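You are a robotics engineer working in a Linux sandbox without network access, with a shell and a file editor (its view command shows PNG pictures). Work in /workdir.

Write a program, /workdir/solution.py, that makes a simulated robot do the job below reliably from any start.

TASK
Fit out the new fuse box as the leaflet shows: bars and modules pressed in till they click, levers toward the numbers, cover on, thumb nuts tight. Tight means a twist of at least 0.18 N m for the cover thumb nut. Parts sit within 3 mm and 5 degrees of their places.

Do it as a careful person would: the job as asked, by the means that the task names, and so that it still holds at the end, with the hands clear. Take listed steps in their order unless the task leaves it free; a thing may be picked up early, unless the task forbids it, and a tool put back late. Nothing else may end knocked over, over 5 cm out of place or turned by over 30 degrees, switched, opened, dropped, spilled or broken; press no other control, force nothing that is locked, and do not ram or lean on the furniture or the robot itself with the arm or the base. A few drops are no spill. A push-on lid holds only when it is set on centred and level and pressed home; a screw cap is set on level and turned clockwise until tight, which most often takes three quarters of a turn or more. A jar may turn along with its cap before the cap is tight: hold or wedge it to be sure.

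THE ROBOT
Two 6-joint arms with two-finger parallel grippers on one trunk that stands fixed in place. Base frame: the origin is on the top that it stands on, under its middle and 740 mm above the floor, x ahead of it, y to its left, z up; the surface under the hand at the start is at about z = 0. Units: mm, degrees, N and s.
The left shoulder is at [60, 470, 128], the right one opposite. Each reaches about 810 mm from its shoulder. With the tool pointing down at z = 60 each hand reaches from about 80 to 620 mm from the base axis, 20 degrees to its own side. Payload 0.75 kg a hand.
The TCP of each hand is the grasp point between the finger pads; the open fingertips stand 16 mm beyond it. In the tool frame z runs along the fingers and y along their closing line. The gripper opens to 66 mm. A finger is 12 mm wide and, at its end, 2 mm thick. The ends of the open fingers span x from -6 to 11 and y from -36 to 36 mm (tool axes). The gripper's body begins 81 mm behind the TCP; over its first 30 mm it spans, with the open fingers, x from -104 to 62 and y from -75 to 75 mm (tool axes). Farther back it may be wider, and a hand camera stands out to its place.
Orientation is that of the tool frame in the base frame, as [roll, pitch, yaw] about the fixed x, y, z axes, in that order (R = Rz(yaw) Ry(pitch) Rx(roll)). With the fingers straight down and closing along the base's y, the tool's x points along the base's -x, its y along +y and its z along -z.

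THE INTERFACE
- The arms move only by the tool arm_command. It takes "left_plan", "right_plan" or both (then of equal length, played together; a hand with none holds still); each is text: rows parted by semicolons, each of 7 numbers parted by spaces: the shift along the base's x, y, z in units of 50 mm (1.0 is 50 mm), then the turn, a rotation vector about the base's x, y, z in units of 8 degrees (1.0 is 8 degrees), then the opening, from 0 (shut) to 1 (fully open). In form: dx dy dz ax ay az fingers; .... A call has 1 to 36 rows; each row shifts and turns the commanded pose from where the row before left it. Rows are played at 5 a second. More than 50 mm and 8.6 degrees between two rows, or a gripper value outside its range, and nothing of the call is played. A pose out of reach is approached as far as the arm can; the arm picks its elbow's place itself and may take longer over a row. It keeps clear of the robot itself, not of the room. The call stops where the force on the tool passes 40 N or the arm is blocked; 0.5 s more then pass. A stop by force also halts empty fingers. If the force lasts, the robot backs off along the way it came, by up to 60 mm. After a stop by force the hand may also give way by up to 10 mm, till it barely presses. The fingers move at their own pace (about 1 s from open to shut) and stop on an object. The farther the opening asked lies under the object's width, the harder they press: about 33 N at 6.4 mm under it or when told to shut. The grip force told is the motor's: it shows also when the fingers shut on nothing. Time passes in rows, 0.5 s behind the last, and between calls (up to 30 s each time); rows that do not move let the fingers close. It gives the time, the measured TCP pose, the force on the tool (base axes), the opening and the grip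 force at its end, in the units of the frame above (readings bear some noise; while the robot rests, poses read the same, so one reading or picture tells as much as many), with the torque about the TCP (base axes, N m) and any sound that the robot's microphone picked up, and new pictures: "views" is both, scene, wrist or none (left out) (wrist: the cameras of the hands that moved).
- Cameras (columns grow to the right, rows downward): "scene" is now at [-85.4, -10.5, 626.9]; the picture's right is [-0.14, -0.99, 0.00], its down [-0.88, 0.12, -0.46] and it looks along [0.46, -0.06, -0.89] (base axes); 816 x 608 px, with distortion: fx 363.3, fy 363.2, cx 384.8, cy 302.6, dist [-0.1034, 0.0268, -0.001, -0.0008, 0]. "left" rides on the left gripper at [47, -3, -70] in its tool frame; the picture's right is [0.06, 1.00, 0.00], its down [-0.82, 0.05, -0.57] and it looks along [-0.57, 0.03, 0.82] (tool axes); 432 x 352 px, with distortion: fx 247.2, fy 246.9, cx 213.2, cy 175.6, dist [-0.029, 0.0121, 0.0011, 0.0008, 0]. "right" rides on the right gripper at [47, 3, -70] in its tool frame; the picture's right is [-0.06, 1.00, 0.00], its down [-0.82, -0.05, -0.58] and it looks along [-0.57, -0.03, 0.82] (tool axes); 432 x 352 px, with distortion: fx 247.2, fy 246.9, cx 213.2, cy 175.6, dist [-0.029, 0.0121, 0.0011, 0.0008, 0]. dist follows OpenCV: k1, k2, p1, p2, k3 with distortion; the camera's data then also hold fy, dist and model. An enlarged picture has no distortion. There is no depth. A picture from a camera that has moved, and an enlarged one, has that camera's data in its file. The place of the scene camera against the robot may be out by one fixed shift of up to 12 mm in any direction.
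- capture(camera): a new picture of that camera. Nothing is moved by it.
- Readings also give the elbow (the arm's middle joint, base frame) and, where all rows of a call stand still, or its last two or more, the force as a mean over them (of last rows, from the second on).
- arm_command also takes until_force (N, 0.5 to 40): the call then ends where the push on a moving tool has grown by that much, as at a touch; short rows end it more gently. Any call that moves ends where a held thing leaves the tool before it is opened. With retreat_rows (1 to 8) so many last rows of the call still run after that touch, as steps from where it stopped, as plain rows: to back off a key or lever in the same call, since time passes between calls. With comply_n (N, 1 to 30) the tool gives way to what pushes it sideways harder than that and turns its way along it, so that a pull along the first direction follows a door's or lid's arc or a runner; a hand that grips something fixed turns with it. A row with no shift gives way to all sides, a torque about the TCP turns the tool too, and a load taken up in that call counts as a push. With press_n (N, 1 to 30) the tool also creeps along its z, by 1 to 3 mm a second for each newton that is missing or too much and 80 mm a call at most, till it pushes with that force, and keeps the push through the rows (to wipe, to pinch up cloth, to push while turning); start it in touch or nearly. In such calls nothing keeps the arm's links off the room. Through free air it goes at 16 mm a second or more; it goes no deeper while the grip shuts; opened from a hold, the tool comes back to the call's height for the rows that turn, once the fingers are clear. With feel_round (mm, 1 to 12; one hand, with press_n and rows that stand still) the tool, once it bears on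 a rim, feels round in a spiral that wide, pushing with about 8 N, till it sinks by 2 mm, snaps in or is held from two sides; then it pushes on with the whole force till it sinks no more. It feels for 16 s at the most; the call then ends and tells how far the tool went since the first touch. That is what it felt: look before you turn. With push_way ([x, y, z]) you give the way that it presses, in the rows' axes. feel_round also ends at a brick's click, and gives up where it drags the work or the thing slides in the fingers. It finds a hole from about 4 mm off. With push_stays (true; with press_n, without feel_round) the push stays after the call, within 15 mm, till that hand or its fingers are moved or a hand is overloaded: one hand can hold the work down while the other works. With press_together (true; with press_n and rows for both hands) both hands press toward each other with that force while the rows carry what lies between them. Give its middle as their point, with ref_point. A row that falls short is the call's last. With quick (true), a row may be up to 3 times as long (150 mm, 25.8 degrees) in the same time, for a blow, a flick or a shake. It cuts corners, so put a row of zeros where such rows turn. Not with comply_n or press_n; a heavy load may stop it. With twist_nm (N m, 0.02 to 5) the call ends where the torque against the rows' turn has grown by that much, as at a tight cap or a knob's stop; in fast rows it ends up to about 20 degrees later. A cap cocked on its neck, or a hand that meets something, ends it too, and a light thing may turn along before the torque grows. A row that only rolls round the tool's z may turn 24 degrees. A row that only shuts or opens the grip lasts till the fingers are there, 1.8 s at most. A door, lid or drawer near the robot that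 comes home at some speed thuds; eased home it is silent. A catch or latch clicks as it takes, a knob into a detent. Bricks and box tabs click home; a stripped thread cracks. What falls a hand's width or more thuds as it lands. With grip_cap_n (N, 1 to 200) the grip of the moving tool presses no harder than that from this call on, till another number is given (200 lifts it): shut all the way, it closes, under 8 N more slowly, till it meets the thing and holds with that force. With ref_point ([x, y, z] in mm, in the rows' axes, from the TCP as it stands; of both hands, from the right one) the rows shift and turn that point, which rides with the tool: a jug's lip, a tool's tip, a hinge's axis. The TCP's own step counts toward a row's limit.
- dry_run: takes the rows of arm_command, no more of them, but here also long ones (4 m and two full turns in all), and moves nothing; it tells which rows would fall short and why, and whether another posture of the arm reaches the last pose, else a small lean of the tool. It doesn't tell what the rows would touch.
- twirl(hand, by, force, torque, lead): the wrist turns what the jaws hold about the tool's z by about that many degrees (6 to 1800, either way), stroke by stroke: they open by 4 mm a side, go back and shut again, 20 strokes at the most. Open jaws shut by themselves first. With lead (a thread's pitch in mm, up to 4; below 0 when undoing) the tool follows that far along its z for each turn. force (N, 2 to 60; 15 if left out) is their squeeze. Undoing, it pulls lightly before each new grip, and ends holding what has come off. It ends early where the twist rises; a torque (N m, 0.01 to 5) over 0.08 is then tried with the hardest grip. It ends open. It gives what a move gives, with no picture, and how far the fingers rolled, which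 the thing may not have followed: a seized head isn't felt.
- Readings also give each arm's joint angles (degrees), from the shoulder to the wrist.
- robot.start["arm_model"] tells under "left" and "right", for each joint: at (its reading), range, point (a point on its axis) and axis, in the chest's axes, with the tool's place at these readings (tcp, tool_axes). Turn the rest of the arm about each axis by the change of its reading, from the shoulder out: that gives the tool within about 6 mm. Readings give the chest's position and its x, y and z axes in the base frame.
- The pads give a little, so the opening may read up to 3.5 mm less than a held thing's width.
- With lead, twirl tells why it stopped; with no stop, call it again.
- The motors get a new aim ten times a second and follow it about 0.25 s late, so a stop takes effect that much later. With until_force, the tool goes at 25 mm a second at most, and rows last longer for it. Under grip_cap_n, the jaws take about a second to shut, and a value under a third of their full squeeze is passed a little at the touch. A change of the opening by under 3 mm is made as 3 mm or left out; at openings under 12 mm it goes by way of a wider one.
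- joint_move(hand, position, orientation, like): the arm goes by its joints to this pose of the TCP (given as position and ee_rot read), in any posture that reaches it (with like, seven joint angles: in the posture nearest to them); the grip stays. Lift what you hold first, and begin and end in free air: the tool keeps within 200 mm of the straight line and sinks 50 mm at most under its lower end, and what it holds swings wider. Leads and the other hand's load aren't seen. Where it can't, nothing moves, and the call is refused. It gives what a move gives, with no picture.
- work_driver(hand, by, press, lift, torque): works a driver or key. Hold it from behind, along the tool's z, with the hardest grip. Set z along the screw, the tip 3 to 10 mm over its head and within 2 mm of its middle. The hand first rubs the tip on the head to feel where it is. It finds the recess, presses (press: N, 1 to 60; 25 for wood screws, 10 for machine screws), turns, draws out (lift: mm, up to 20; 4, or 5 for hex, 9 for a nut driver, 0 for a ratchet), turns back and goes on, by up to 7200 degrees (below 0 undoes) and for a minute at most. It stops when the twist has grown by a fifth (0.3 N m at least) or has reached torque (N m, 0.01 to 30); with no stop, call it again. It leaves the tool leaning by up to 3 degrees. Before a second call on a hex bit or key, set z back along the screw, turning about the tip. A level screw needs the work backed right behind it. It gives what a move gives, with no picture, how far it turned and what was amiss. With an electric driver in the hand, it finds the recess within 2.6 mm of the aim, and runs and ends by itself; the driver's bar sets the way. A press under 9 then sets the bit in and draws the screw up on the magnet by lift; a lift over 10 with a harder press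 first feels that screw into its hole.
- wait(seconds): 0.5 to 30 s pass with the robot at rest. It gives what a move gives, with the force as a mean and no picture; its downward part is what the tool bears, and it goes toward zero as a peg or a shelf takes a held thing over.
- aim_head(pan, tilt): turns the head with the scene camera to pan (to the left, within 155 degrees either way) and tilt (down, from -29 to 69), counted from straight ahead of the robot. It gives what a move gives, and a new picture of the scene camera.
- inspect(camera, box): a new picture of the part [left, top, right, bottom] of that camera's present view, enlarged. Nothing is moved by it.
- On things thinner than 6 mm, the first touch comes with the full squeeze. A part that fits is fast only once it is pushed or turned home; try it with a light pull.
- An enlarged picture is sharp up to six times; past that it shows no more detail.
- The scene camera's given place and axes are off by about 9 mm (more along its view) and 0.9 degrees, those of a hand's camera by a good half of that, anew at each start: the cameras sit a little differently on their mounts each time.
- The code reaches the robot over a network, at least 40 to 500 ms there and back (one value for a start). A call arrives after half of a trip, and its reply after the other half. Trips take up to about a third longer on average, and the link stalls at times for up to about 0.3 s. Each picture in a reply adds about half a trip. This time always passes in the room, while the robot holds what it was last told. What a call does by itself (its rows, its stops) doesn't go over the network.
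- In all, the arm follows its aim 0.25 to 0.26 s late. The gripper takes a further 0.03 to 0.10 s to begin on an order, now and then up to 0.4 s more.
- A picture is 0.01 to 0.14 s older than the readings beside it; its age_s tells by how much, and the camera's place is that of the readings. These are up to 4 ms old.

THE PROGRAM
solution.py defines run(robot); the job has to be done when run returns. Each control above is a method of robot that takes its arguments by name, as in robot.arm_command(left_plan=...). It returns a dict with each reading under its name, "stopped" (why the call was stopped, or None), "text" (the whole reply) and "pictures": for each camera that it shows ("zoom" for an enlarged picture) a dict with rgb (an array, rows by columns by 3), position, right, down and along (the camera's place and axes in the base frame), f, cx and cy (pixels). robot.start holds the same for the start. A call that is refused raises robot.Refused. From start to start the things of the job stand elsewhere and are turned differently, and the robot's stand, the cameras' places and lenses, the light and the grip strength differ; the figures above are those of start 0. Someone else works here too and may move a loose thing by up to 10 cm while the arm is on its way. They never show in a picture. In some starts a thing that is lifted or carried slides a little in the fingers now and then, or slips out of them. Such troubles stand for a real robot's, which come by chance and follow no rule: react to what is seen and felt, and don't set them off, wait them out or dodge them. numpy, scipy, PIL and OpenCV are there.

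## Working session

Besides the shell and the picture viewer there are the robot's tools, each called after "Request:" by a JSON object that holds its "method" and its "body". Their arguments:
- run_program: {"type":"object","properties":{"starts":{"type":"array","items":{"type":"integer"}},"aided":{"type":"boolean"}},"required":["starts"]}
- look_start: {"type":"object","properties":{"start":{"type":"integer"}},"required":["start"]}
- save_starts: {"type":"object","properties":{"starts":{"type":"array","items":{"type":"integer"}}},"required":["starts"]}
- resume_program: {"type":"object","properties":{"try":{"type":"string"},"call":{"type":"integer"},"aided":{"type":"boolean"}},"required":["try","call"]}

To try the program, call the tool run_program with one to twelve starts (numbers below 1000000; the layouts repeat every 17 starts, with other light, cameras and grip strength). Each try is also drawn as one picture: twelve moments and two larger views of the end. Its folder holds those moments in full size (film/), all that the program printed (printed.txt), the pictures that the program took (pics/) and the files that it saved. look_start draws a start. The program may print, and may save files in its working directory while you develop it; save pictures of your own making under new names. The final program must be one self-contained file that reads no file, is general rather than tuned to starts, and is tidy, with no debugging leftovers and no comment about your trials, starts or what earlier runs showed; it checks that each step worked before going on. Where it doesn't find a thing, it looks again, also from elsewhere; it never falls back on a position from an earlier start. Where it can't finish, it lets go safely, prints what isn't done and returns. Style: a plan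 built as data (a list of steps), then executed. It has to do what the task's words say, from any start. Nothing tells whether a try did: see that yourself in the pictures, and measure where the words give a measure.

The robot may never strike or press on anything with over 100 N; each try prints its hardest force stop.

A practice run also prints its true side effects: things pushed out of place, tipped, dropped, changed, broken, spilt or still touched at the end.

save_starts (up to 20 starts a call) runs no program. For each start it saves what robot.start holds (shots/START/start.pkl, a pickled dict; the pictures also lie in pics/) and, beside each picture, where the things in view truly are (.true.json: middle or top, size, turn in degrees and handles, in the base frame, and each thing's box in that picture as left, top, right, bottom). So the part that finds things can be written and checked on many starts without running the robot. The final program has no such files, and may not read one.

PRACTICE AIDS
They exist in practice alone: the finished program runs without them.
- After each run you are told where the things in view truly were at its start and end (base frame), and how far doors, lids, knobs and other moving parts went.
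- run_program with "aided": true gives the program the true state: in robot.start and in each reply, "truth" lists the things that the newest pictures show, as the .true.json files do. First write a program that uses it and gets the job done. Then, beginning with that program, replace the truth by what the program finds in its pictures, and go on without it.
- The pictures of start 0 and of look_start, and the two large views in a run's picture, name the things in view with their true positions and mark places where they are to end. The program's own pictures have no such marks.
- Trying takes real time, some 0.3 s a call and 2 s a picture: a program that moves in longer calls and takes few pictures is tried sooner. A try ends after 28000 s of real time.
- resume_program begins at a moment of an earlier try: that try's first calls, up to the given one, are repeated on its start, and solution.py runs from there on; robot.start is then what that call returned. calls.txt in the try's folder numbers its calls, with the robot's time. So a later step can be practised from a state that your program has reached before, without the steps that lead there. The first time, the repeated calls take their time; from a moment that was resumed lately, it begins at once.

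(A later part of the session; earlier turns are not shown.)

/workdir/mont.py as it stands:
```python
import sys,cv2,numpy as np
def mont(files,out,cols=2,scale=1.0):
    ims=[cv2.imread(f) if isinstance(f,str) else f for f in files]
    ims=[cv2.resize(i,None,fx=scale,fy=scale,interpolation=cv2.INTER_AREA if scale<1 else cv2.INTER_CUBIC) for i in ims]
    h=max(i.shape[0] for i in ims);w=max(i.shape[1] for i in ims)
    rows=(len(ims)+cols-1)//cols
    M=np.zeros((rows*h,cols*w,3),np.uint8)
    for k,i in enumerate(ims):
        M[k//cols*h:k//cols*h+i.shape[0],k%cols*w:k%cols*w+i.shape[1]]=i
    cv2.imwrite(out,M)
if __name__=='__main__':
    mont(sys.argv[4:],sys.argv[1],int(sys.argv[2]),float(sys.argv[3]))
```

```bash
cd /workdir; ls; wc -l src/*.py lib.py solution.py; cat solution.py; cat lib.py
```

```text
__pycache__
basefit.pkl
cal.pkl
calib.pkl
dev0.py
dev1.py
dev2.py
dev3.py
lib.py
modfit.pkl
mods.pkl
mont.py
old
pics
runs
shots
solution.py
src
start0
surv34.pkl
surv38.pkl
surv40.pkl
surv42.pkl
surv44.pkl
surv47.pkl
surv48.pkl
surv50.pkl
u1.py
u2.py
u2b.py
v1.py
v2.py
v3.py
v4.py
v5.py
v6.py
view
wristfit.pkl
zfit.pkl
  153 src/a_geometry.py
  156 src/b_shapes.py
  201 src/c_parts.py
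  351 src/d_vision.py
  128 src/e_arm.py
  161 src/f_planning.py
  168 src/g_table.py
   87 src/h_calibration.py
  199 src/i_job.py
   84 lib.py
    7 solution.py
 1695 total
import sys; sys.path.insert(0,'/workdir')
from lib import *
def run(robot):
    robot=Spy(robot);job=Job(robot);job.prepare();save(job,'prep');P=truth_poses(robot.start['truth'])
    note('baseerr',difference(job.table.base,P['base']))
    for st,T in job.table.loose.items(): note('err',st.name,difference(T,P[st.name]))
    st=PLAN[4];leg=job.fetch(st);seat,aside=job.approach(leg);job.line_up(leg.arm,seat,(0,0,30),1.5);job.line_up(leg.arm,seat,(0,0,13),0.5);save(job,'lined')
"""dev: load the sources into one namespace"""
import os;os.environ['OPENBLAS_NUM_THREADS']='1'
import glob,pickle,time,sys
for f in sorted(glob.glob('/workdir/src/*.py')): exec(compile(open(f).read(),f,'exec'))
from mont import mont
cv2.setNumThreads(1)
np.set_printoptions(suppress=True,linewidth=200,precision=2)
def draw(view,things,scale=2,crop=None,others=(),r=12):
    im=cv2.resize(view.rgb[:,:,::-1],None,fx=scale,fy=scale,interpolation=cv2.INTER_CUBIC)
    for k,(sh,T) in enumerate(things):
        o=Outline(view,sh,T,[t for t in things if t[1] is not T]+list(others),5000)
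        for u,v in (o.pixels+0.5)*scale-0.5: cv2.circle(im,(int(u*16),int(v*16)),r,[(255,0,255),(0,255,0),(255,128,0),(0,0,255)][k%4],-1,cv2.LINE_AA,4)
    if crop is not None:
        sh,T=things[0];uv=view.project(apply(T,sh.vertices))*scale;a=np.maximum(uv.min(0)-crop,0).astype(int);b=(uv.max(0)+crop).astype(int)
        im=im[a[1]:b[1],a[0]:b[0]]
    return im
def oldlog(s): return pickle.load(open(sorted(glob.glob(f'/workdir/runs/0[01]?_start{s}/log.pkl'))[-1],'rb'))
KINDS={s.name:s.kind for s in PLAN}
TN={'neutral terminal bar':['neutral bar'],'earth terminal bar':['earth bar'],'main switch':['main switch'],'earth leakage switch':['earth leakage switch'],'blank module':['blank module'],'fuse box cover':['cover'],
    'circuit breaker':[c+' breaker' for c in ('yellow','blue','orange','green','purple')],'cover thumb nut':['first thumb nut','second thumb nut'],'fuse box base':['base'],'fuse box leaflet':['leaflet']}
KINDS['base']=BASE;KINDS['leaflet']=LEAFLET
def truth_poses(truth):
    out={};cnt={}
    for t in truth:
        if t['name'] not in TN: continue
        k=cnt.get(t['name'],0);cnt[t['name']]=k+1;n=TN[t['name']][k];kind=KINDS[n];x,y,z=t['centre'];yaw=t['yaw']
        if t['tilt']<45: T=shift(x,y,t['foot_top_z'][0])@turn(2,yaw)
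        elif 'bar' in n: T=shift(x,y,z)@turn(2,yaw)@turn(0,90)@shift(z=-11.5)
        else: T=shift(x,y,z)@turn(2,yaw+180)@turn(1,-90)@shift(z=-t['size'][2]/2)
        out[n]=T
    return out
class FakeRobot:
    def __init__(s,n):
        d=glob.glob(f'/workdir/runs/01[23]_start{n}')[0];s.S=pickle.load(open(d+'/survey.pkl','rb'));s.start=s.S['start'];s.big=cv2.imread(d+'/big.jpg')[:,:,::-1];s.n=0
        s.arms=[Arm(s,h) for h in('left','right')]
        for a in s.arms: a.reply=s.S['reply']
        s.truth=truth_poses(s.start['truth'])
    def inspect(s,camera,box):
        s.n+=1
        if box[2]-box[0]>800: return {'pictures':{'zoom':s.S['full']}}
        c=s.start['pictures']['scene'];Kb=s.S['Kb'];l,t,r,b=box
        p=cv2.undistortPoints(np.array([[[l,t],[r,t],[l,b],[r,b]]],float),np.array([[c['f'],0,c['cx']],[0,c['f'],c['cy']],[0,0,1]]),c['dist'],P=Kb)[:,0] if 0 else cv2.undistortPoints(np.array([[l,t],[r,t],[l,b],[r,b]],float)[:,None],np.array([[c['f'],0,c['cx']],[0,c['f'],c['cy']],[0,0,1]]),c['dist'],P=Kb)[:,0]
        lo,hi=p.min(0),p.max(0);k=816/(hi-lo)[0]
        im=cv2.warpAffine(s.big,np.array([[k,0,-lo[0]*k],[0,k,-lo[1]*k]]),(816,606))
        return {'pictures':{'zoom':dict(s.S['full'],rgb=im,f=Kb[0,0]*k,cx=(Kb[0,2]-lo[0])*k,cy=(Kb[1,2]-lo[1])*k)}}
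SURV=[34,36,38,40,41,42,44,47,48,50]
NOTE={'n':0,'robot':None,'quiet':False}
def note(*a,view=None,draw=None,**k):
    NOTE['n']+=1;r=NOTE['robot']
    line=' '.join(('%.2f'%x if isinstance(x,float) else str(np.round(x,1)) if isinstance(x,np.ndarray) else str(x)) for x in a)
    if r is None:
        if not NOTE['quiet']: print(line)
        return
    with open('log.txt','a') as f: f.write('%d c%d t%.0f %s\n'%(NOTE['n'],r.calls,r.time,line))
    if view is not None:
        cv2.imwrite('n%04d.jpg'%NOTE['n'],globals()['draw'](view,draw or [],2,r=12),[cv2.IMWRITE_JPEG_QUALITY,85])
        pickle.dump(dict(png=cv2.imencode('.png',view.rgb)[1],f=view.f,centre=view.centre,T=view.T,poses=[T for _,T in draw or []]),open('n%04d.pkl'%NOTE['n'],'wb'))
def noted(path):
    d=pickle.load(open(path,'rb'));v=View(dict(rgb=cv2.imdecode(d['png'],1),f=d['f'],cx=d['centre'][0],cy=d['centre'][1]),d['T']);return v,d['poses']
class Spy:
    """counts calls, keeps truth"""
    def __init__(s,robot): s._r=robot;s.calls=0;s.time=robot.start.get('time_s',0);s.start=robot.start;s.Refused=robot.Refused;NOTE['robot']=s
    def __getattr__(s,n):
        def call(**k):
            out=getattr(s._r,n)(**k);s.calls+=1;s.time=out.get('time_s',s.time)
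            if 'text' in out and n!='inspect':
                with open('replies.txt','a') as f: f.write('c%d %s %s\n%s\n'%(s.calls,n,{a:(b if not isinstance(b,str) else b.count(';')+1) for a,b in k.items()},out['text']))
            return out
        return call
    def truth(s,cam='scene'): return truth_poses(s.capture(camera=cam).get('truth',[]))
def save(job,tag):
    t=job.table;r=NOTE['robot']
    S=dict(arms=[dict(offsets=a.offsets,shoulder=a.shoulder,mount=a.mount,read_mount=a.read_mount,opening=a.opening,lead=a.lead,reply={k:v for k,v in a.reply.items() if k!='pictures'},
        load=a.load and (PLAN.index(a.load.step),a.load.step.kind.grips.index(a.load.grip),a.load.in_hand)) for a in job.arms],start=r.start,
        table=dict(correction=t.correction,base=t.base,leaflets=t.leaflets,clutter=t.clutter,pan=t.pan,tilt=t.tilt,pans=t.pans),loose={PLAN.index(s):T for s,T in t.loose.items()},seated=[PLAN.index(s) for s in t.seated],
        calls=r.calls,seen_base=getattr(job,'seen_base',None))
    pickle.dump(S,open(f'state_{tag}.pkl','wb'));note('STATE',tag,'call',r.calls)
def restore(robot,path):
    S=pickle.load(open(path,'rb'));robot.start=S['start'];robot.calls=S['calls'];job=Job(robot)
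    for a,d in zip(job.arms,S['arms']):
        a.__dict__.update(d)
        if d['load']: st=PLAN[d['load'][0]];a.load=Load(st,st.kind.grips[d['load'][1]],d['load'][2])
    job.table.__dict__.update(S['table']);job.table.loose={PLAN[k]:T for k,T in S['loose'].items()};job.table.seated=[PLAN[k] for k in S['seated']];job.seen_base=S['seen_base']
    return job
```

```bash
cd /workdir; cat src/a_geometry.py src/b_shapes.py src/c_parts.py
```

```text
"""Fits out the fuse box: terminal bars, modules, cover and thumb nuts.

The job is a list of steps (PLAN). For each step the part is found by matching its shape with the pictures, brought
to its seat by as few grips as its pose and the arms' reach allow, lined up under the hand's camera and fastened.
Lengths are in millimetres and angles in degrees.
"""
import itertools
from dataclasses import dataclass, field
from functools import cached_property, lru_cache

import cv2
import numpy as np
from scipy.optimize import least_squares
from scipy.spatial import ConvexHull
from scipy.spatial.transform import Rotation

RANDOM = np.random.default_rng(0)


class Trouble(Exception):
    """Something did not go as planned."""


# ---------------------------------------------------------------------------
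# Poses: 4 x 4 matrices, or stacks of them
# ---------------------------------------------------------------------------

def pose(position=(0, 0, 0), rotation=None):
    T = np.zeros(np.shape(position)[:-1] + (4, 4)) + np.eye(4)
    T[..., :3, 3] = position
    if rotation is not None:
        T[..., :3, :3] = rotation
    return T


def shift(x=0.0, y=0.0, z=0.0):
    return pose(np.stack(np.broadcast_arrays(x, y, z), -1))


def turn(axis, degrees):
    """A turn about axis 0, 1 or 2."""
    angle, i, j = np.radians(degrees), (axis + 1) % 3, (axis + 2) % 3
    T = np.zeros(np.shape(angle) + (4, 4)) + np.eye(4)
    T[..., i, i] = T[..., j, j] = np.cos(angle)
    T[..., j, i], T[..., i, j] = np.sin(angle), -np.sin(angle)
    return T


def inverse(T):
    return np.linalg.inv(T)


def apply(T, points):
    """The points in the outer frame; for a stack of poses, one set of points each."""
    origin = T[..., None, :3, 3] if T.ndim > 2 else T[:3, 3]
    return np.asarray(points, float) @ np.swapaxes(T[..., :3, :3], -1, -2) + origin


def from_vector(v):
    """The pose with shift v[:3] and rotation vector v[3:]."""
    v = np.asarray(v, float)
    return pose(v[..., :3], Rotation.from_rotvec(v[..., 3:], degrees=True).as_matrix())


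def difference(A, B):
    """The shift and the turn, in the outer axes, that take pose B to pose A."""
    between = Rotation.from_matrix(A[..., :3, :3] @ np.swapaxes(B[..., :3, :3], -1, -2))
    return np.concatenate([A[..., :3, 3] - B[..., :3, 3], between.as_rotvec(degrees=True)], -1)


def moved(T, v):
    """Pose T after a shift and a turn about its own origin, both in the outer axes."""
    step = from_vector(v)
    return pose(T[..., :3, 3] + step[..., :3, 3], step[..., :3, :3] @ T[..., :3, :3])


def raised(T, height):
    return shift(z=height) @ T


def size(v):
    return np.linalg.norm(v, axis=-1)


def unit(v):
    return v / (size(v)[..., None] + 1e-12)


def spreads(*sigmas, axes=None):
    """The information matrix for these standard errors of shift and turn, along the axes of a pose."""
    R = np.kron(np.eye(2), np.eye(3) if axes is None else axes[:3, :3])
    return R @ np.diag(1.0 / np.square(sigmas)) @ R.T


def evenly(shift_error, turn_error):
    return spreads(*[shift_error] * 3, *[turn_error] * 3)


def swayed(centre, T, information):
    """The covariance of the pose T when it moves with a frame at `centre`, whose pose is known that well."""
    lever = np.eye(6)
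    lever[:3, 3:] = np.radians(np.cross(np.eye(3), T[:3, 3] - centre)).T
    return lever @ np.linalg.inv(information) @ lever.T


DOWN = turn(1, 180)

# ---------------------------------------------------------------------------
# Arm kinematics. Joints: waist, shoulder, elbow, forearm roll, wrist, hand roll
# ---------------------------------------------------------------------------

SHOULDERS = {"left": np.array([60.0, 470.0, 128.0]), "right": np.array([60.0, -470.0, 128.0])}
UPPER_ARM, ELBOW_OFFSET, FOREARM, HAND_LENGTH = 300.0, 60.0, 300.0, 199.7
JOINT_LOW = np.array([-150.0, -75.0, 20.0, -115.0, 18.0, -168.0])
JOINT_HIGH = np.array([150.0, 70.0, 160.0, 115.0, 122.0, 168.0])


def joint_frames(shoulder, q):
    """Frames after each of the six joints, and the tool's."""
    q = np.moveaxis(np.asarray(q, float), -1, 0)
    steps = [pose(shoulder) @ turn(2, q[0]), turn(1, q[1]), shift(ELBOW_OFFSET, 0, UPPER_ARM) @ turn(1, q[2]),
             turn(2, q[3]), shift(z=FOREARM) @ turn(1, q[4]), turn(2, q[5]), shift(z=HAND_LENGTH)]
    return list(itertools.accumulate(steps, np.matmul))


def tool_pose(shoulder, q):
    return joint_frames(shoulder, q)[-1]


def joints_for(shoulder, T):
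    """Joint angles for a tool pose, with the elbow up; not numbers where it is too far."""
    wrist = T[..., :3, 3] - HAND_LENGTH * T[..., :3, 2] - shoulder
    upper, far = np.hypot(UPPER_ARM, ELBOW_OFFSET), size(wrist)
    line = np.arctan2(size(wrist[..., :2]), wrist[..., 2])
    with np.errstate(invalid="ignore"):
        first = line - np.arccos((upper ** 2 + far ** 2 - FOREARM ** 2) / (2 * upper * far))
        second = line + np.arccos((FOREARM ** 2 + far ** 2 - upper ** 2) / (2 * FOREARM * far))
    waist, lift = np.arctan2(wrist[..., 1], wrist[..., 0]), first - np.arctan2(ELBOW_OFFSET, UPPER_ARM)
    M = turn(1, -np.degrees(second)) @ turn(2, -np.degrees(waist)) @ T
    return np.degrees(np.stack([waist, lift, second - lift, np.arctan2(M[..., 1, 2], M[..., 0, 2]),
                                np.arccos(np.clip(M[..., 2, 2], -1, 1)), np.arctan2(M[..., 2, 1], -M[..., 2, 0])], -1))


def joint_margin(q):
    """Degrees left to the nearest limit. The wrist bends less where the gripper's back faces the forearm."""
    folded = JOINT_HIGH[4] - 0.45 * (np.abs(q[..., 5]) - 125.0) - q[..., 4]
    return np.nan_to_num(np.minimum(np.minimum(q - JOINT_LOW, JOINT_HIGH - q).min(-1), folded), nan=-1e3)


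def wrist_reach(q):
    """The level distance from the shoulder to the wrist."""
    lift, forearm = np.radians(q[..., 1]), np.radians(q[..., 1] + q[..., 2])
    return UPPER_ARM * np.sin(lift) + ELBOW_OFFSET * np.cos(lift) + FOREARM * np.sin(forearm)


# ---------------------------------------------------------------------------
# Shapes: rigid things made of convex, coloured pieces
# ---------------------------------------------------------------------------

COLOURS = {"table": (178, 140, 98), "wood": (156, 116, 79), "white": (218, 216, 211), "grey": (189, 184, 177),
           "floor": (162, 157, 153), "steel": (124, 123, 120), "copper": (140, 90, 64), "brass": (170, 130, 55),
           "dark": (54, 52, 51), "red": (196, 62, 58), "yellow": (221, 190, 77), "blue": (68, 106, 176),
           "orange": (210, 124, 60), "green": (90, 152, 79), "purple": (122, 82, 154), "slate": (160, 165, 174)}
COLOUR_NAMES = list(COLOURS)


def loft(colour, *levels):
    """A convex piece through rectangles (x0, x1, y0, y1, z)."""
    return np.array([(x, y, z) for x0, x1, y0, y1, z in levels for x in (x0, x1) for y in (y0, y1)], float), colour


def block(colour, x0, x1, y0, y1, z0, z1):
    return loft(colour, (x0, x1, y0, y1, z0), (x0, x1, y0, y1, z1))


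def rod(colour, x, y, radius, z0, z1, sides=16):
    angles = np.linspace(0, 2 * np.pi, sides, endpoint=False)
    return np.array([(x + radius * np.cos(a), y + radius * np.sin(a), z) for a in angles for z in (z0, z1)]), colour


def frame(colour, x, y, outer, inner, z0, z1):
    """Four blocks round an opening; outer and inner are half lengths and half widths."""
    (a, b), (c, d) = outer, inner
    return [block(colour, x - a, x + a, y - b, y - d, z0, z1), block(colour, x - a, x + a, y + d, y + b, z0, z1),
            block(colour, x - a, x - c, y - d, y + d, z0, z1), block(colour, x + c, x + a, y - d, y + d, z0, z1)]


class Shape:
    """Planes for ray casting, and samples of the edges and faces for matching with pictures."""

    def __init__(self, pieces, spacing=2.0):
        self.pieces, self.spacing = pieces, spacing
        self.vertices = np.vstack([vertices for vertices, _ in pieces])
        self.low, self.high = self.vertices.min(0), self.vertices.max(0)
        self.middle, self.span = (self.low + self.high) / 2, size(self.high - self.low)
        self.hulls = [ConvexHull(vertices) for vertices, _ in pieces]
        planes = [np.unique(hull.equations.round(4) + 0.0, axis=0) for hull in self.hulls]
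        self.planes = np.vstack(planes).astype(np.float32)
        self.first_plane = np.cumsum([0] + [len(p) for p in planes[:-1]])
        self.plane_piece = np.repeat(np.arange(len(planes)), [len(p) for p in planes])
        self.colours = np.array([COLOUR_NAMES.index(colour) for _, colour in pieces])

    def gaps(self, points):
        """For each point and piece, how far the point lies outside it (negative inside)."""
        heights = np.asarray(points, np.float32) @ self.planes[:, :3].T + self.planes[:, 3]
        return np.maximum.reduceat(heights, self.first_plane, axis=1)

    def piece_at(self, points):
        gaps = self.gaps(points)
        return np.where(gaps.min(1) < 0, gaps.argmin(1), -1)

    def cast(self, origin, rays):
        """Where rays first meet the shape, in ray lengths (inf for a miss), and on which plane."""
        rays = np.asarray(rays, np.float32)
        depth, plane = np.full(len(rays), np.inf), np.zeros(len(rays), int)
        with np.errstate(divide="ignore", invalid="ignore"):
            ends = (np.array([self.low, self.high])[:, None] - origin) / rays
        near = np.flatnonzero(np.maximum(ends.min(0).max(1), 0) <= ends.max(0).min(1) + 1e-4)
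        if len(near):
            rate = self.planes[:, :3] @ rays[near].T
            rate[np.abs(rate) < 1e-6] = 1e-6
            reach = -(self.planes[:, :3] @ np.float32(origin) + self.planes[:, 3])[:, None] / rate
            inward, outward = np.where(rate < 0, reach, np.float32(0)), np.where(rate > 0, reach, np.float32(np.inf))
            spans = list(zip(self.first_plane, [*self.first_plane[1:], len(self.planes)]))
            enter = np.array([inward[a:b].max(0) for a, b in spans])
            enter[enter >= np.array([outward[a:b].min(0) for a, b in spans])] = np.inf
            depth[near] = enter.min(0)
            plane[near] = np.where(self.plane_piece[:, None] == enter.argmin(0), inward, -1).argmax(0)
        return depth, plane

    def sees(self, eye, points):
        """Which points on the shape are in sight from the eye."""
        return self.cast(eye, points - eye)[0] > 1.0 - 0.8 / size(points - eye)

    @cached_property
    def cloud(self):
        """Points all over the surface, for telling how near the shape comes to other things."""
        spacing = max(self.spacing, self.span / 22)
        points = [self.vertices]
        for hull in self.hulls:
            for a, b, c in hull.points[hull.simplices]:
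                count = int(max(size(b - a), size(c - a), size(c - b)) / spacing * 1.5) + 1
                points.append([a + (i * (b - a) + j * (c - a)) / count for i in range(count + 1) for j in range(count + 1 - i)])
        points = np.vstack(points)
        return points[np.unique(np.floor(points / spacing), axis=0, return_index=True)[1]]

    @cached_property
    def edges(self):
        """Points on the edges, their directions and the normals of the two faces that meet there."""
        rows = []
        for index, hull in enumerate(self.hulls):
            for a, b in zip(np.repeat(np.arange(len(hull.neighbors)), 3), hull.neighbors.ravel()):
                if a < b and size(hull.equations[a] - hull.equations[b]) > 1e-3:
                    start, end = hull.points[np.intersect1d(hull.simplices[a], hull.simplices[b])]
                    count = max(1, round(size(end - start) / self.spacing))
                    rows += [(index, *start + (end - start) * (k + 0.5) / count, *unit(end - start),
                              *hull.equations[a, :3], *hull.equations[b, :3]) for k in range(count)]
        piece, points, ways, first, second = np.split(np.array(rows), [1, 4, 7, 10], axis=1)
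        cosine = np.sum(first * second, 1, keepdims=True)
        over_first = self.piece_at(points + 0.3 * unit(first * cosine - second) + 0.05 * first)
        over_second = self.piece_at(points + 0.3 * unit(second * cosine - first) + 0.05 * second)
        other = np.maximum(over_first, over_second)
        seam = (other >= 0) & (self.colours[other] == self.colours[piece[:, 0].astype(int)])
        keep = ((over_first < 0) | (over_second < 0)) & ~seam
        return points[keep], ways[keep], np.stack([first, second], 1)[keep]

    def edges_seen(self, eye, index):
        """Which of these edge samples show as an outline or a crease from the eye."""
        points, normals = self.edges[0][index], self.edges[2][index]
        facing = np.einsum("nij,nj->ni", normals, eye - points)
        sharp = np.sum(normals[:, 0] * normals[:, 1], 1) < 0.9
        seen = (facing.max(1) > 0) & ((facing.min(1) <= 0) | sharp)
        seen[seen] = self.sees(eye, points[seen])
        return seen

    @cached_property
    def sketch(self):
        """What shows of the shape from each of many directions."""
        heights, angles = np.linspace(-0.99, 0.99, 120), np.arange(120) * np.pi * (3 - np.sqrt(5))
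        directions = np.c_[np.sqrt(1 - heights ** 2)[:, None] * np.c_[np.cos(angles), np.sin(angles)], heights]
        points, ways, _ = self.edges
        sides = []
        for eye in self.middle + max(3 * self.span, 600) * directions:
            rays = RANDOM.uniform(self.low, self.high, (500, 3)) - eye
            depth, plane = self.cast(eye, rays)
            hit = np.flatnonzero(np.isfinite(depth))
            colours = self.colours[self.plane_piece[plane]]
            share = np.bincount(colours[hit])[colours[hit]] ** -0.5
            faces = RANDOM.choice(hit, 60, p=share / share.sum())
            edges = np.arange(len(points))[::1 + len(points) // 400]
            edges = edges[self.edges_seen(eye, edges)]
            across = unit(np.cross(ways[edges], points[edges] - eye)) * (4 + self.span / 80)
            beside = np.vstack([points[edges] + across, points[edges] - across])
            beside = beside[np.isinf(self.cast(eye, beside - eye)[0])]
            edges = edges[np.linspace(0, len(edges) - 1, 70).astype(int)]
            sides.append((eye + rays[faces] * depth[faces, None], colours[faces], points[edges], ways[edges],
                          beside[np.linspace(0, len(beside) - 1, 30).astype(int)]))
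        return Sketch(directions, *map(np.array, zip(*sides)))


@dataclass
class Sketch:
    """For each direction: points on the faces, points on the edges, and points just outside the outline."""
    directions: np.ndarray
    face_points: np.ndarray
    face_colours: np.ndarray
    edge_points: np.ndarray
    edge_ways: np.ndarray
    halo_points: np.ndarray


# ---------------------------------------------------------------------------
# The things of the job. The base's x runs along the rail toward slot 10, its y away from the numbers
# ---------------------------------------------------------------------------

SIDES = (-1, 1)
SLOT_PITCH, STUD_X, STUD_Y, HOLDER_X, HOLDER_Y = 18.0, 98.0, -60.0, 46.0, 61.6
FLOOR, RAIL_TOP, BLADE_TOP, HOLDER_FLOOR, HOLDER_TOP, POST_TOP, STUD_TOP = 23.0, 29.0, 32.8, 30.0, 41.0, 71.2, 81.0
FINGER_END = np.array([3.4, 0.0, 16.0])


def base_pieces():
    pieces = [block("wood", -135, 135, -98, 98, 0, 18), block("floor", -114.3, 114.3, -79.2, 79.2, 18, FLOOR),
              *frame("white", 0, 0, (116.9, 81.8), (114.3, 79.2), 18, 38.6),
              block("steel", -100.5, 100.5, -17, 17, FLOOR, RAIL_TOP)]
    pieces += [block("copper", x - 0.5, x + 0.5, 24, 34.8, FLOOR, BLADE_TOP) for x in (np.arange(10) - 4.5) * SLOT_PITCH]
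    for side in SIDES:
        x = side * HOLDER_X
        pieces += [block("white", x - 38.2, x + 38.2, HOLDER_Y - 10.7, HOLDER_Y + 10.7, FLOOR, HOLDER_FLOOR),
                   *frame("white", x, HOLDER_Y, (38.2, 10.7), (35.5, 8.0), HOLDER_FLOOR, HOLDER_TOP),
                   rod("white", side * 104, 60, 6, FLOOR, POST_TOP), rod("white", side * STUD_X, STUD_Y, 7, FLOOR, POST_TOP),
                   rod("brass", side * STUD_X, STUD_Y, 2.9, POST_TOP, STUD_TOP, 12)]
    return pieces


def module_pieces(slots, nose, lever=None):
    """A body on two feet, one of them slit for the blades; on top the nose with its lever and label."""
    w = slots * SLOT_PITCH / 2 - 0.4
    pieces = [block("grey", -w, w, -40.5, 40.5, 10, 44), block(nose, -w, w, -22.5, 22.5, 44, 65.6),
              loft("grey", (0.8 - w, w - 0.8, -40.5, -19.5, 0), (-w, w, -40.5, -17.9, 2.2), (-w, w, -40.5, -17.9, 10))]
    blades = (np.arange(slots) - (slots - 1) / 2) * SLOT_PITCH
    pieces += [loft("grey", (a + 0.8, b - 0.8, 19.5, 40.5, 0), (a, b, 17.9, 40.5, 2.2), (a, b, 17.9, 40.5, 10))
               for a, b in zip([-w, *blades + 1.1], [*blades - 1.1, w])]
    if lever:
        pieces += [loft(lever, (1.9 - w, w - 1.9, -18, -7.6, 65.6), (1.9 - w, w - 1.9, -18, -13, 74)),
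                   block("white", 1.4 - w, w - 1.4, 3, 19.1, 65.6, 66.3)]
    return pieces


def bar_pieces(colour):
    return [loft(colour, (-34, 34, -6, 6, 0), (-35, 35, -7, 7, 1.6), (-35, 35, -7, 7, 18)),
            block("brass", -31, 31, -4, 4, 18, 22.8), *(rod("grey", x, 0, 2.4, 22.8, 24.4, 6) for x in np.arange(-3, 4) * 8.5)]


def cover_pieces():
    return [*frame("white", 0, 0, (121, 86), (118, 83), 0, 41), *frame("white", 0, 0, (121, 86), (91, 23.5), 41, 44),
            block("slate", -45, 45, -59.7, -44, 44, 61.2),
            *(rod("dark", side * STUD_X, STUD_Y, 4, 44, 44.2, 12) for side in SIDES)]


def finger_pieces(opening, padding=0.0, whole=False):
    levels = ((-1.6, 8.4, 0.0, 1.5, 16), (-14.8, 16.2, 3.6, 18.4, -22))
    if whole:
        levels = (levels[0], (-22, 24, 4.0, 28.0, -42), (-22, 24, 4.0, 30.0, -62))
    return [loft("dark", *((x0 - padding, x1 + padding, side * (opening / 2 + inner - padding),
                            side * (opening / 2 + outer + padding), z + padding) for x0, x1, inner, outer, z in levels))
            for side in SIDES]


@lru_cache(maxsize=None)
def fingers(opening):
    """The fingers as they hide things from the hand's camera."""
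    return Shape(finger_pieces(opening, 1.5, True))


GRIPPER_BODY = Shape([block("dark", -32, 30, -77, 77, -102, -78), block("dark", -107, -32, -26, 26, -135, -88),
                      block("dark", 30, 64, -14, 14, -94, -66), block("dark", -40, 38, -32, 32, -225, -102)], 15)


@dataclass(eq=False)
class Grip:
    """A way to hold a part: the tool's pose in the part's frame."""
    T: np.ndarray
    width: float
    opening: float
    cost: float = 0.0
    seat_cost: float = np.inf


def grips(end, way, width, opening, **notes):
    """The two grips that bring the fingers' ends to a point, with the tool turned by `way` from straight down."""
    return [Grip(pose(end) @ way @ DOWN @ turn(2, flip) @ pose(-FINGER_END), width, opening, **notes) for flip in (0, 180)]


def module_grips(slots):
    """By the ends of the nose: from above, and slanting from either side."""
    found = []
    for lean in (0, 15, -15, 30, -30, 45, -45, 60, -60, 75, -75, 90, -90):
        sine = np.sin(np.radians(lean))
        end = (-sine * (4.0 if slots == 1 else 1.0), 0, 50.0 + 2.5 * abs(sine) + max(0.0, abs(lean) - 55) / 6)
        found += grips(end, turn(1, lean), 45, 59, seat_cost={0: 0, 15: 8}.get(lean, np.inf))
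    return found


def bar_grips():
    """Across the body when it stands; across body and brass when it lies; by the brass's ends to stand it up."""
    found = []
    for lean in (0, 18, -18, 35, -35):
        low = 5.0 * abs(np.sin(np.radians(lean)))
        found += grips((0, 0, 11.5 + low), turn(1, lean), 14, 26, seat_cost={0: 0, 18: 8}.get(abs(lean), np.inf))
        for side in SIDES:
            found += grips((0, side * (3.5 - low), 11.5), turn(0, side * 90) @ turn(1, lean), 23, 36)
    for side, lean in itertools.product(SIDES, (30, 38, 46, 54, 62)):
        sine, cosine = np.sin(np.radians(lean)), np.cos(np.radians(lean))
        found += grips((0, side * (4.5 - 5.0 * cosine), 18.6 + 5.0 * sine), turn(0, side * lean) @ turn(2, 90), 62, 66)
    return found


def nut_grips():
    return [grip for yaw in range(0, 180, 30) for lean in (0, 20, -20, 35, -35)
            for grip in grips(apply(turn(2, yaw), (0, 0, 5.0 + abs(lean) / 15)), turn(2, yaw) @ turn(1, lean), 26, 40,
                              seat_cost=np.inf if lean else 0)]


def cover_grips():
    return [grip for lean in (0, 15, -15, 30, -30)
            for grip in grips((0, -52, 46.0 + abs(lean) / 12), turn(1, lean), 16, 30, seat_cost=abs(lean) / 5)]


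@dataclass(eq=False)
class Kind:
    """A shape, the colour that gives it away, the ways it can rest and be held, and the turns that change nothing."""
    shape: Shape
    colour: str
    sides: tuple = (np.eye(4),)
    grips: list = field(default_factory=list)
    symmetries: tuple = (0,)
    swing: float = 180.0

    @cached_property
    def rests(self):
        """Its poses on the table, with its middle over the origin."""
        turned = [apply(side, self.shape.vertices) for side in self.sides]
        return np.array([pose(-np.r_[(v.min(0) + v.max(0))[:2] / 2, v[:, 2].min()]) @ side
                         for v, side in zip(turned, self.sides)])

    def rest_of(self, T):
        return self.rests[np.argmax(self.rests[:, 2, :3] @ T[2, :3])]

    def levelled(self, T):
        """The nearest pose in which it rests on the table."""
        between, middle = T @ inverse(self.rest_of(T)), apply(T, self.shape.middle)
        level = turn(2, np.degrees(np.arctan2(between[1, 0] - between[0, 1], between[0, 0] + between[1, 1]))) @ self.rest_of(T)
        return shift(*(middle - apply(level, self.shape.middle))[:2]) @ level

    def lookalikes(self, T):
        """The ways in which it could rest in the same place and direction."""
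        return [T @ inverse(self.rest_of(T)) @ turn(2, yaw) @ rest for rest in self.rests for yaw in (0, 180)]


def module(slots, nose, lever=None):
    sides = (np.eye(4), turn(1, -90), turn(1, 90))
    return Kind(Shape(module_pieces(slots, nose, lever), 1.5), nose, sides, module_grips(slots))


def bar(colour):
    return Kind(Shape(bar_pieces(colour), 1.2), colour, (np.eye(4), turn(0, 90)), bar_grips(), (0, 180))


BASE = Kind(Shape(base_pieces(), 2.5), "steel")
LEAFLET_STEPS = Shape([block("white", -half, half, -212, 212, 0, 275 - 2.7 * half) for half in np.arange(7, 100, 5)])
LEAFLET = Kind(Shape([loft("white", (-96.5, 96.5, -210, 210, 0), (-1.5, 1.5, -210, 210, 265))], 6), "white", swing=10.0)
COVER = Kind(Shape(cover_pieces(), 2.5), "slate", grips=cover_grips())
NUT = Kind(Shape([rod("dark", 0, 0, 12.7, 5.8, 17, 24), rod("dark", 0, 0, 7, 0, 5.8)], 1.2), "dark", grips=nut_grips(),
           symmetries=tuple(range(0, 360, 30)))


@dataclass(eq=False)
class Step:
    """One part of the leaflet: its seat on the base, and how it is fastened there."""
    name: str
    kind: Kind
    seat: np.ndarray
    fastening: str

    @property
    def lift(self):
        """How high over its seat the part passes over the others."""
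        return {"bar": 55, "module": 82, "cover": 80, "nut": 35}[self.fastening]


def slot(first, last=None):
    return shift(((first + (last or first)) / 2 - 5.5) * SLOT_PITCH, 0, FLOOR)


PLAN = [
    Step("neutral bar", bar("blue"), shift(-HOLDER_X, HOLDER_Y, HOLDER_FLOOR), "bar"),
    Step("earth bar", bar("green"), shift(HOLDER_X, HOLDER_Y, HOLDER_FLOOR), "bar"),
    Step("main switch", module(2, "red", "dark"), slot(1, 2), "module"),
    Step("earth leakage switch", module(2, "dark", "white"), slot(3, 4), "module"),
    Step("yellow breaker", module(1, "yellow", "dark"), slot(5), "module"),
    Step("blue breaker", module(1, "blue", "dark"), slot(6), "module"),
    Step("orange breaker", module(1, "orange", "dark"), slot(7), "module"),
    Step("green breaker", module(1, "green", "dark"), slot(8), "module"),
    Step("purple breaker", module(1, "purple", "dark"), slot(9), "module"),
    Step("blank module", module(1, "white"), slot(10), "module"),
    Step("cover", COVER, shift(0, 0, POST_TOP - 41), "cover"),
    Step("first thumb nut", NUT, shift(-STUD_X, STUD_Y, POST_TOP + 3), "nut"),
    Step("second thumb nut", NUT, shift(STUD_X, STUD_Y, POST_TOP + 3), "nut"),
]
```

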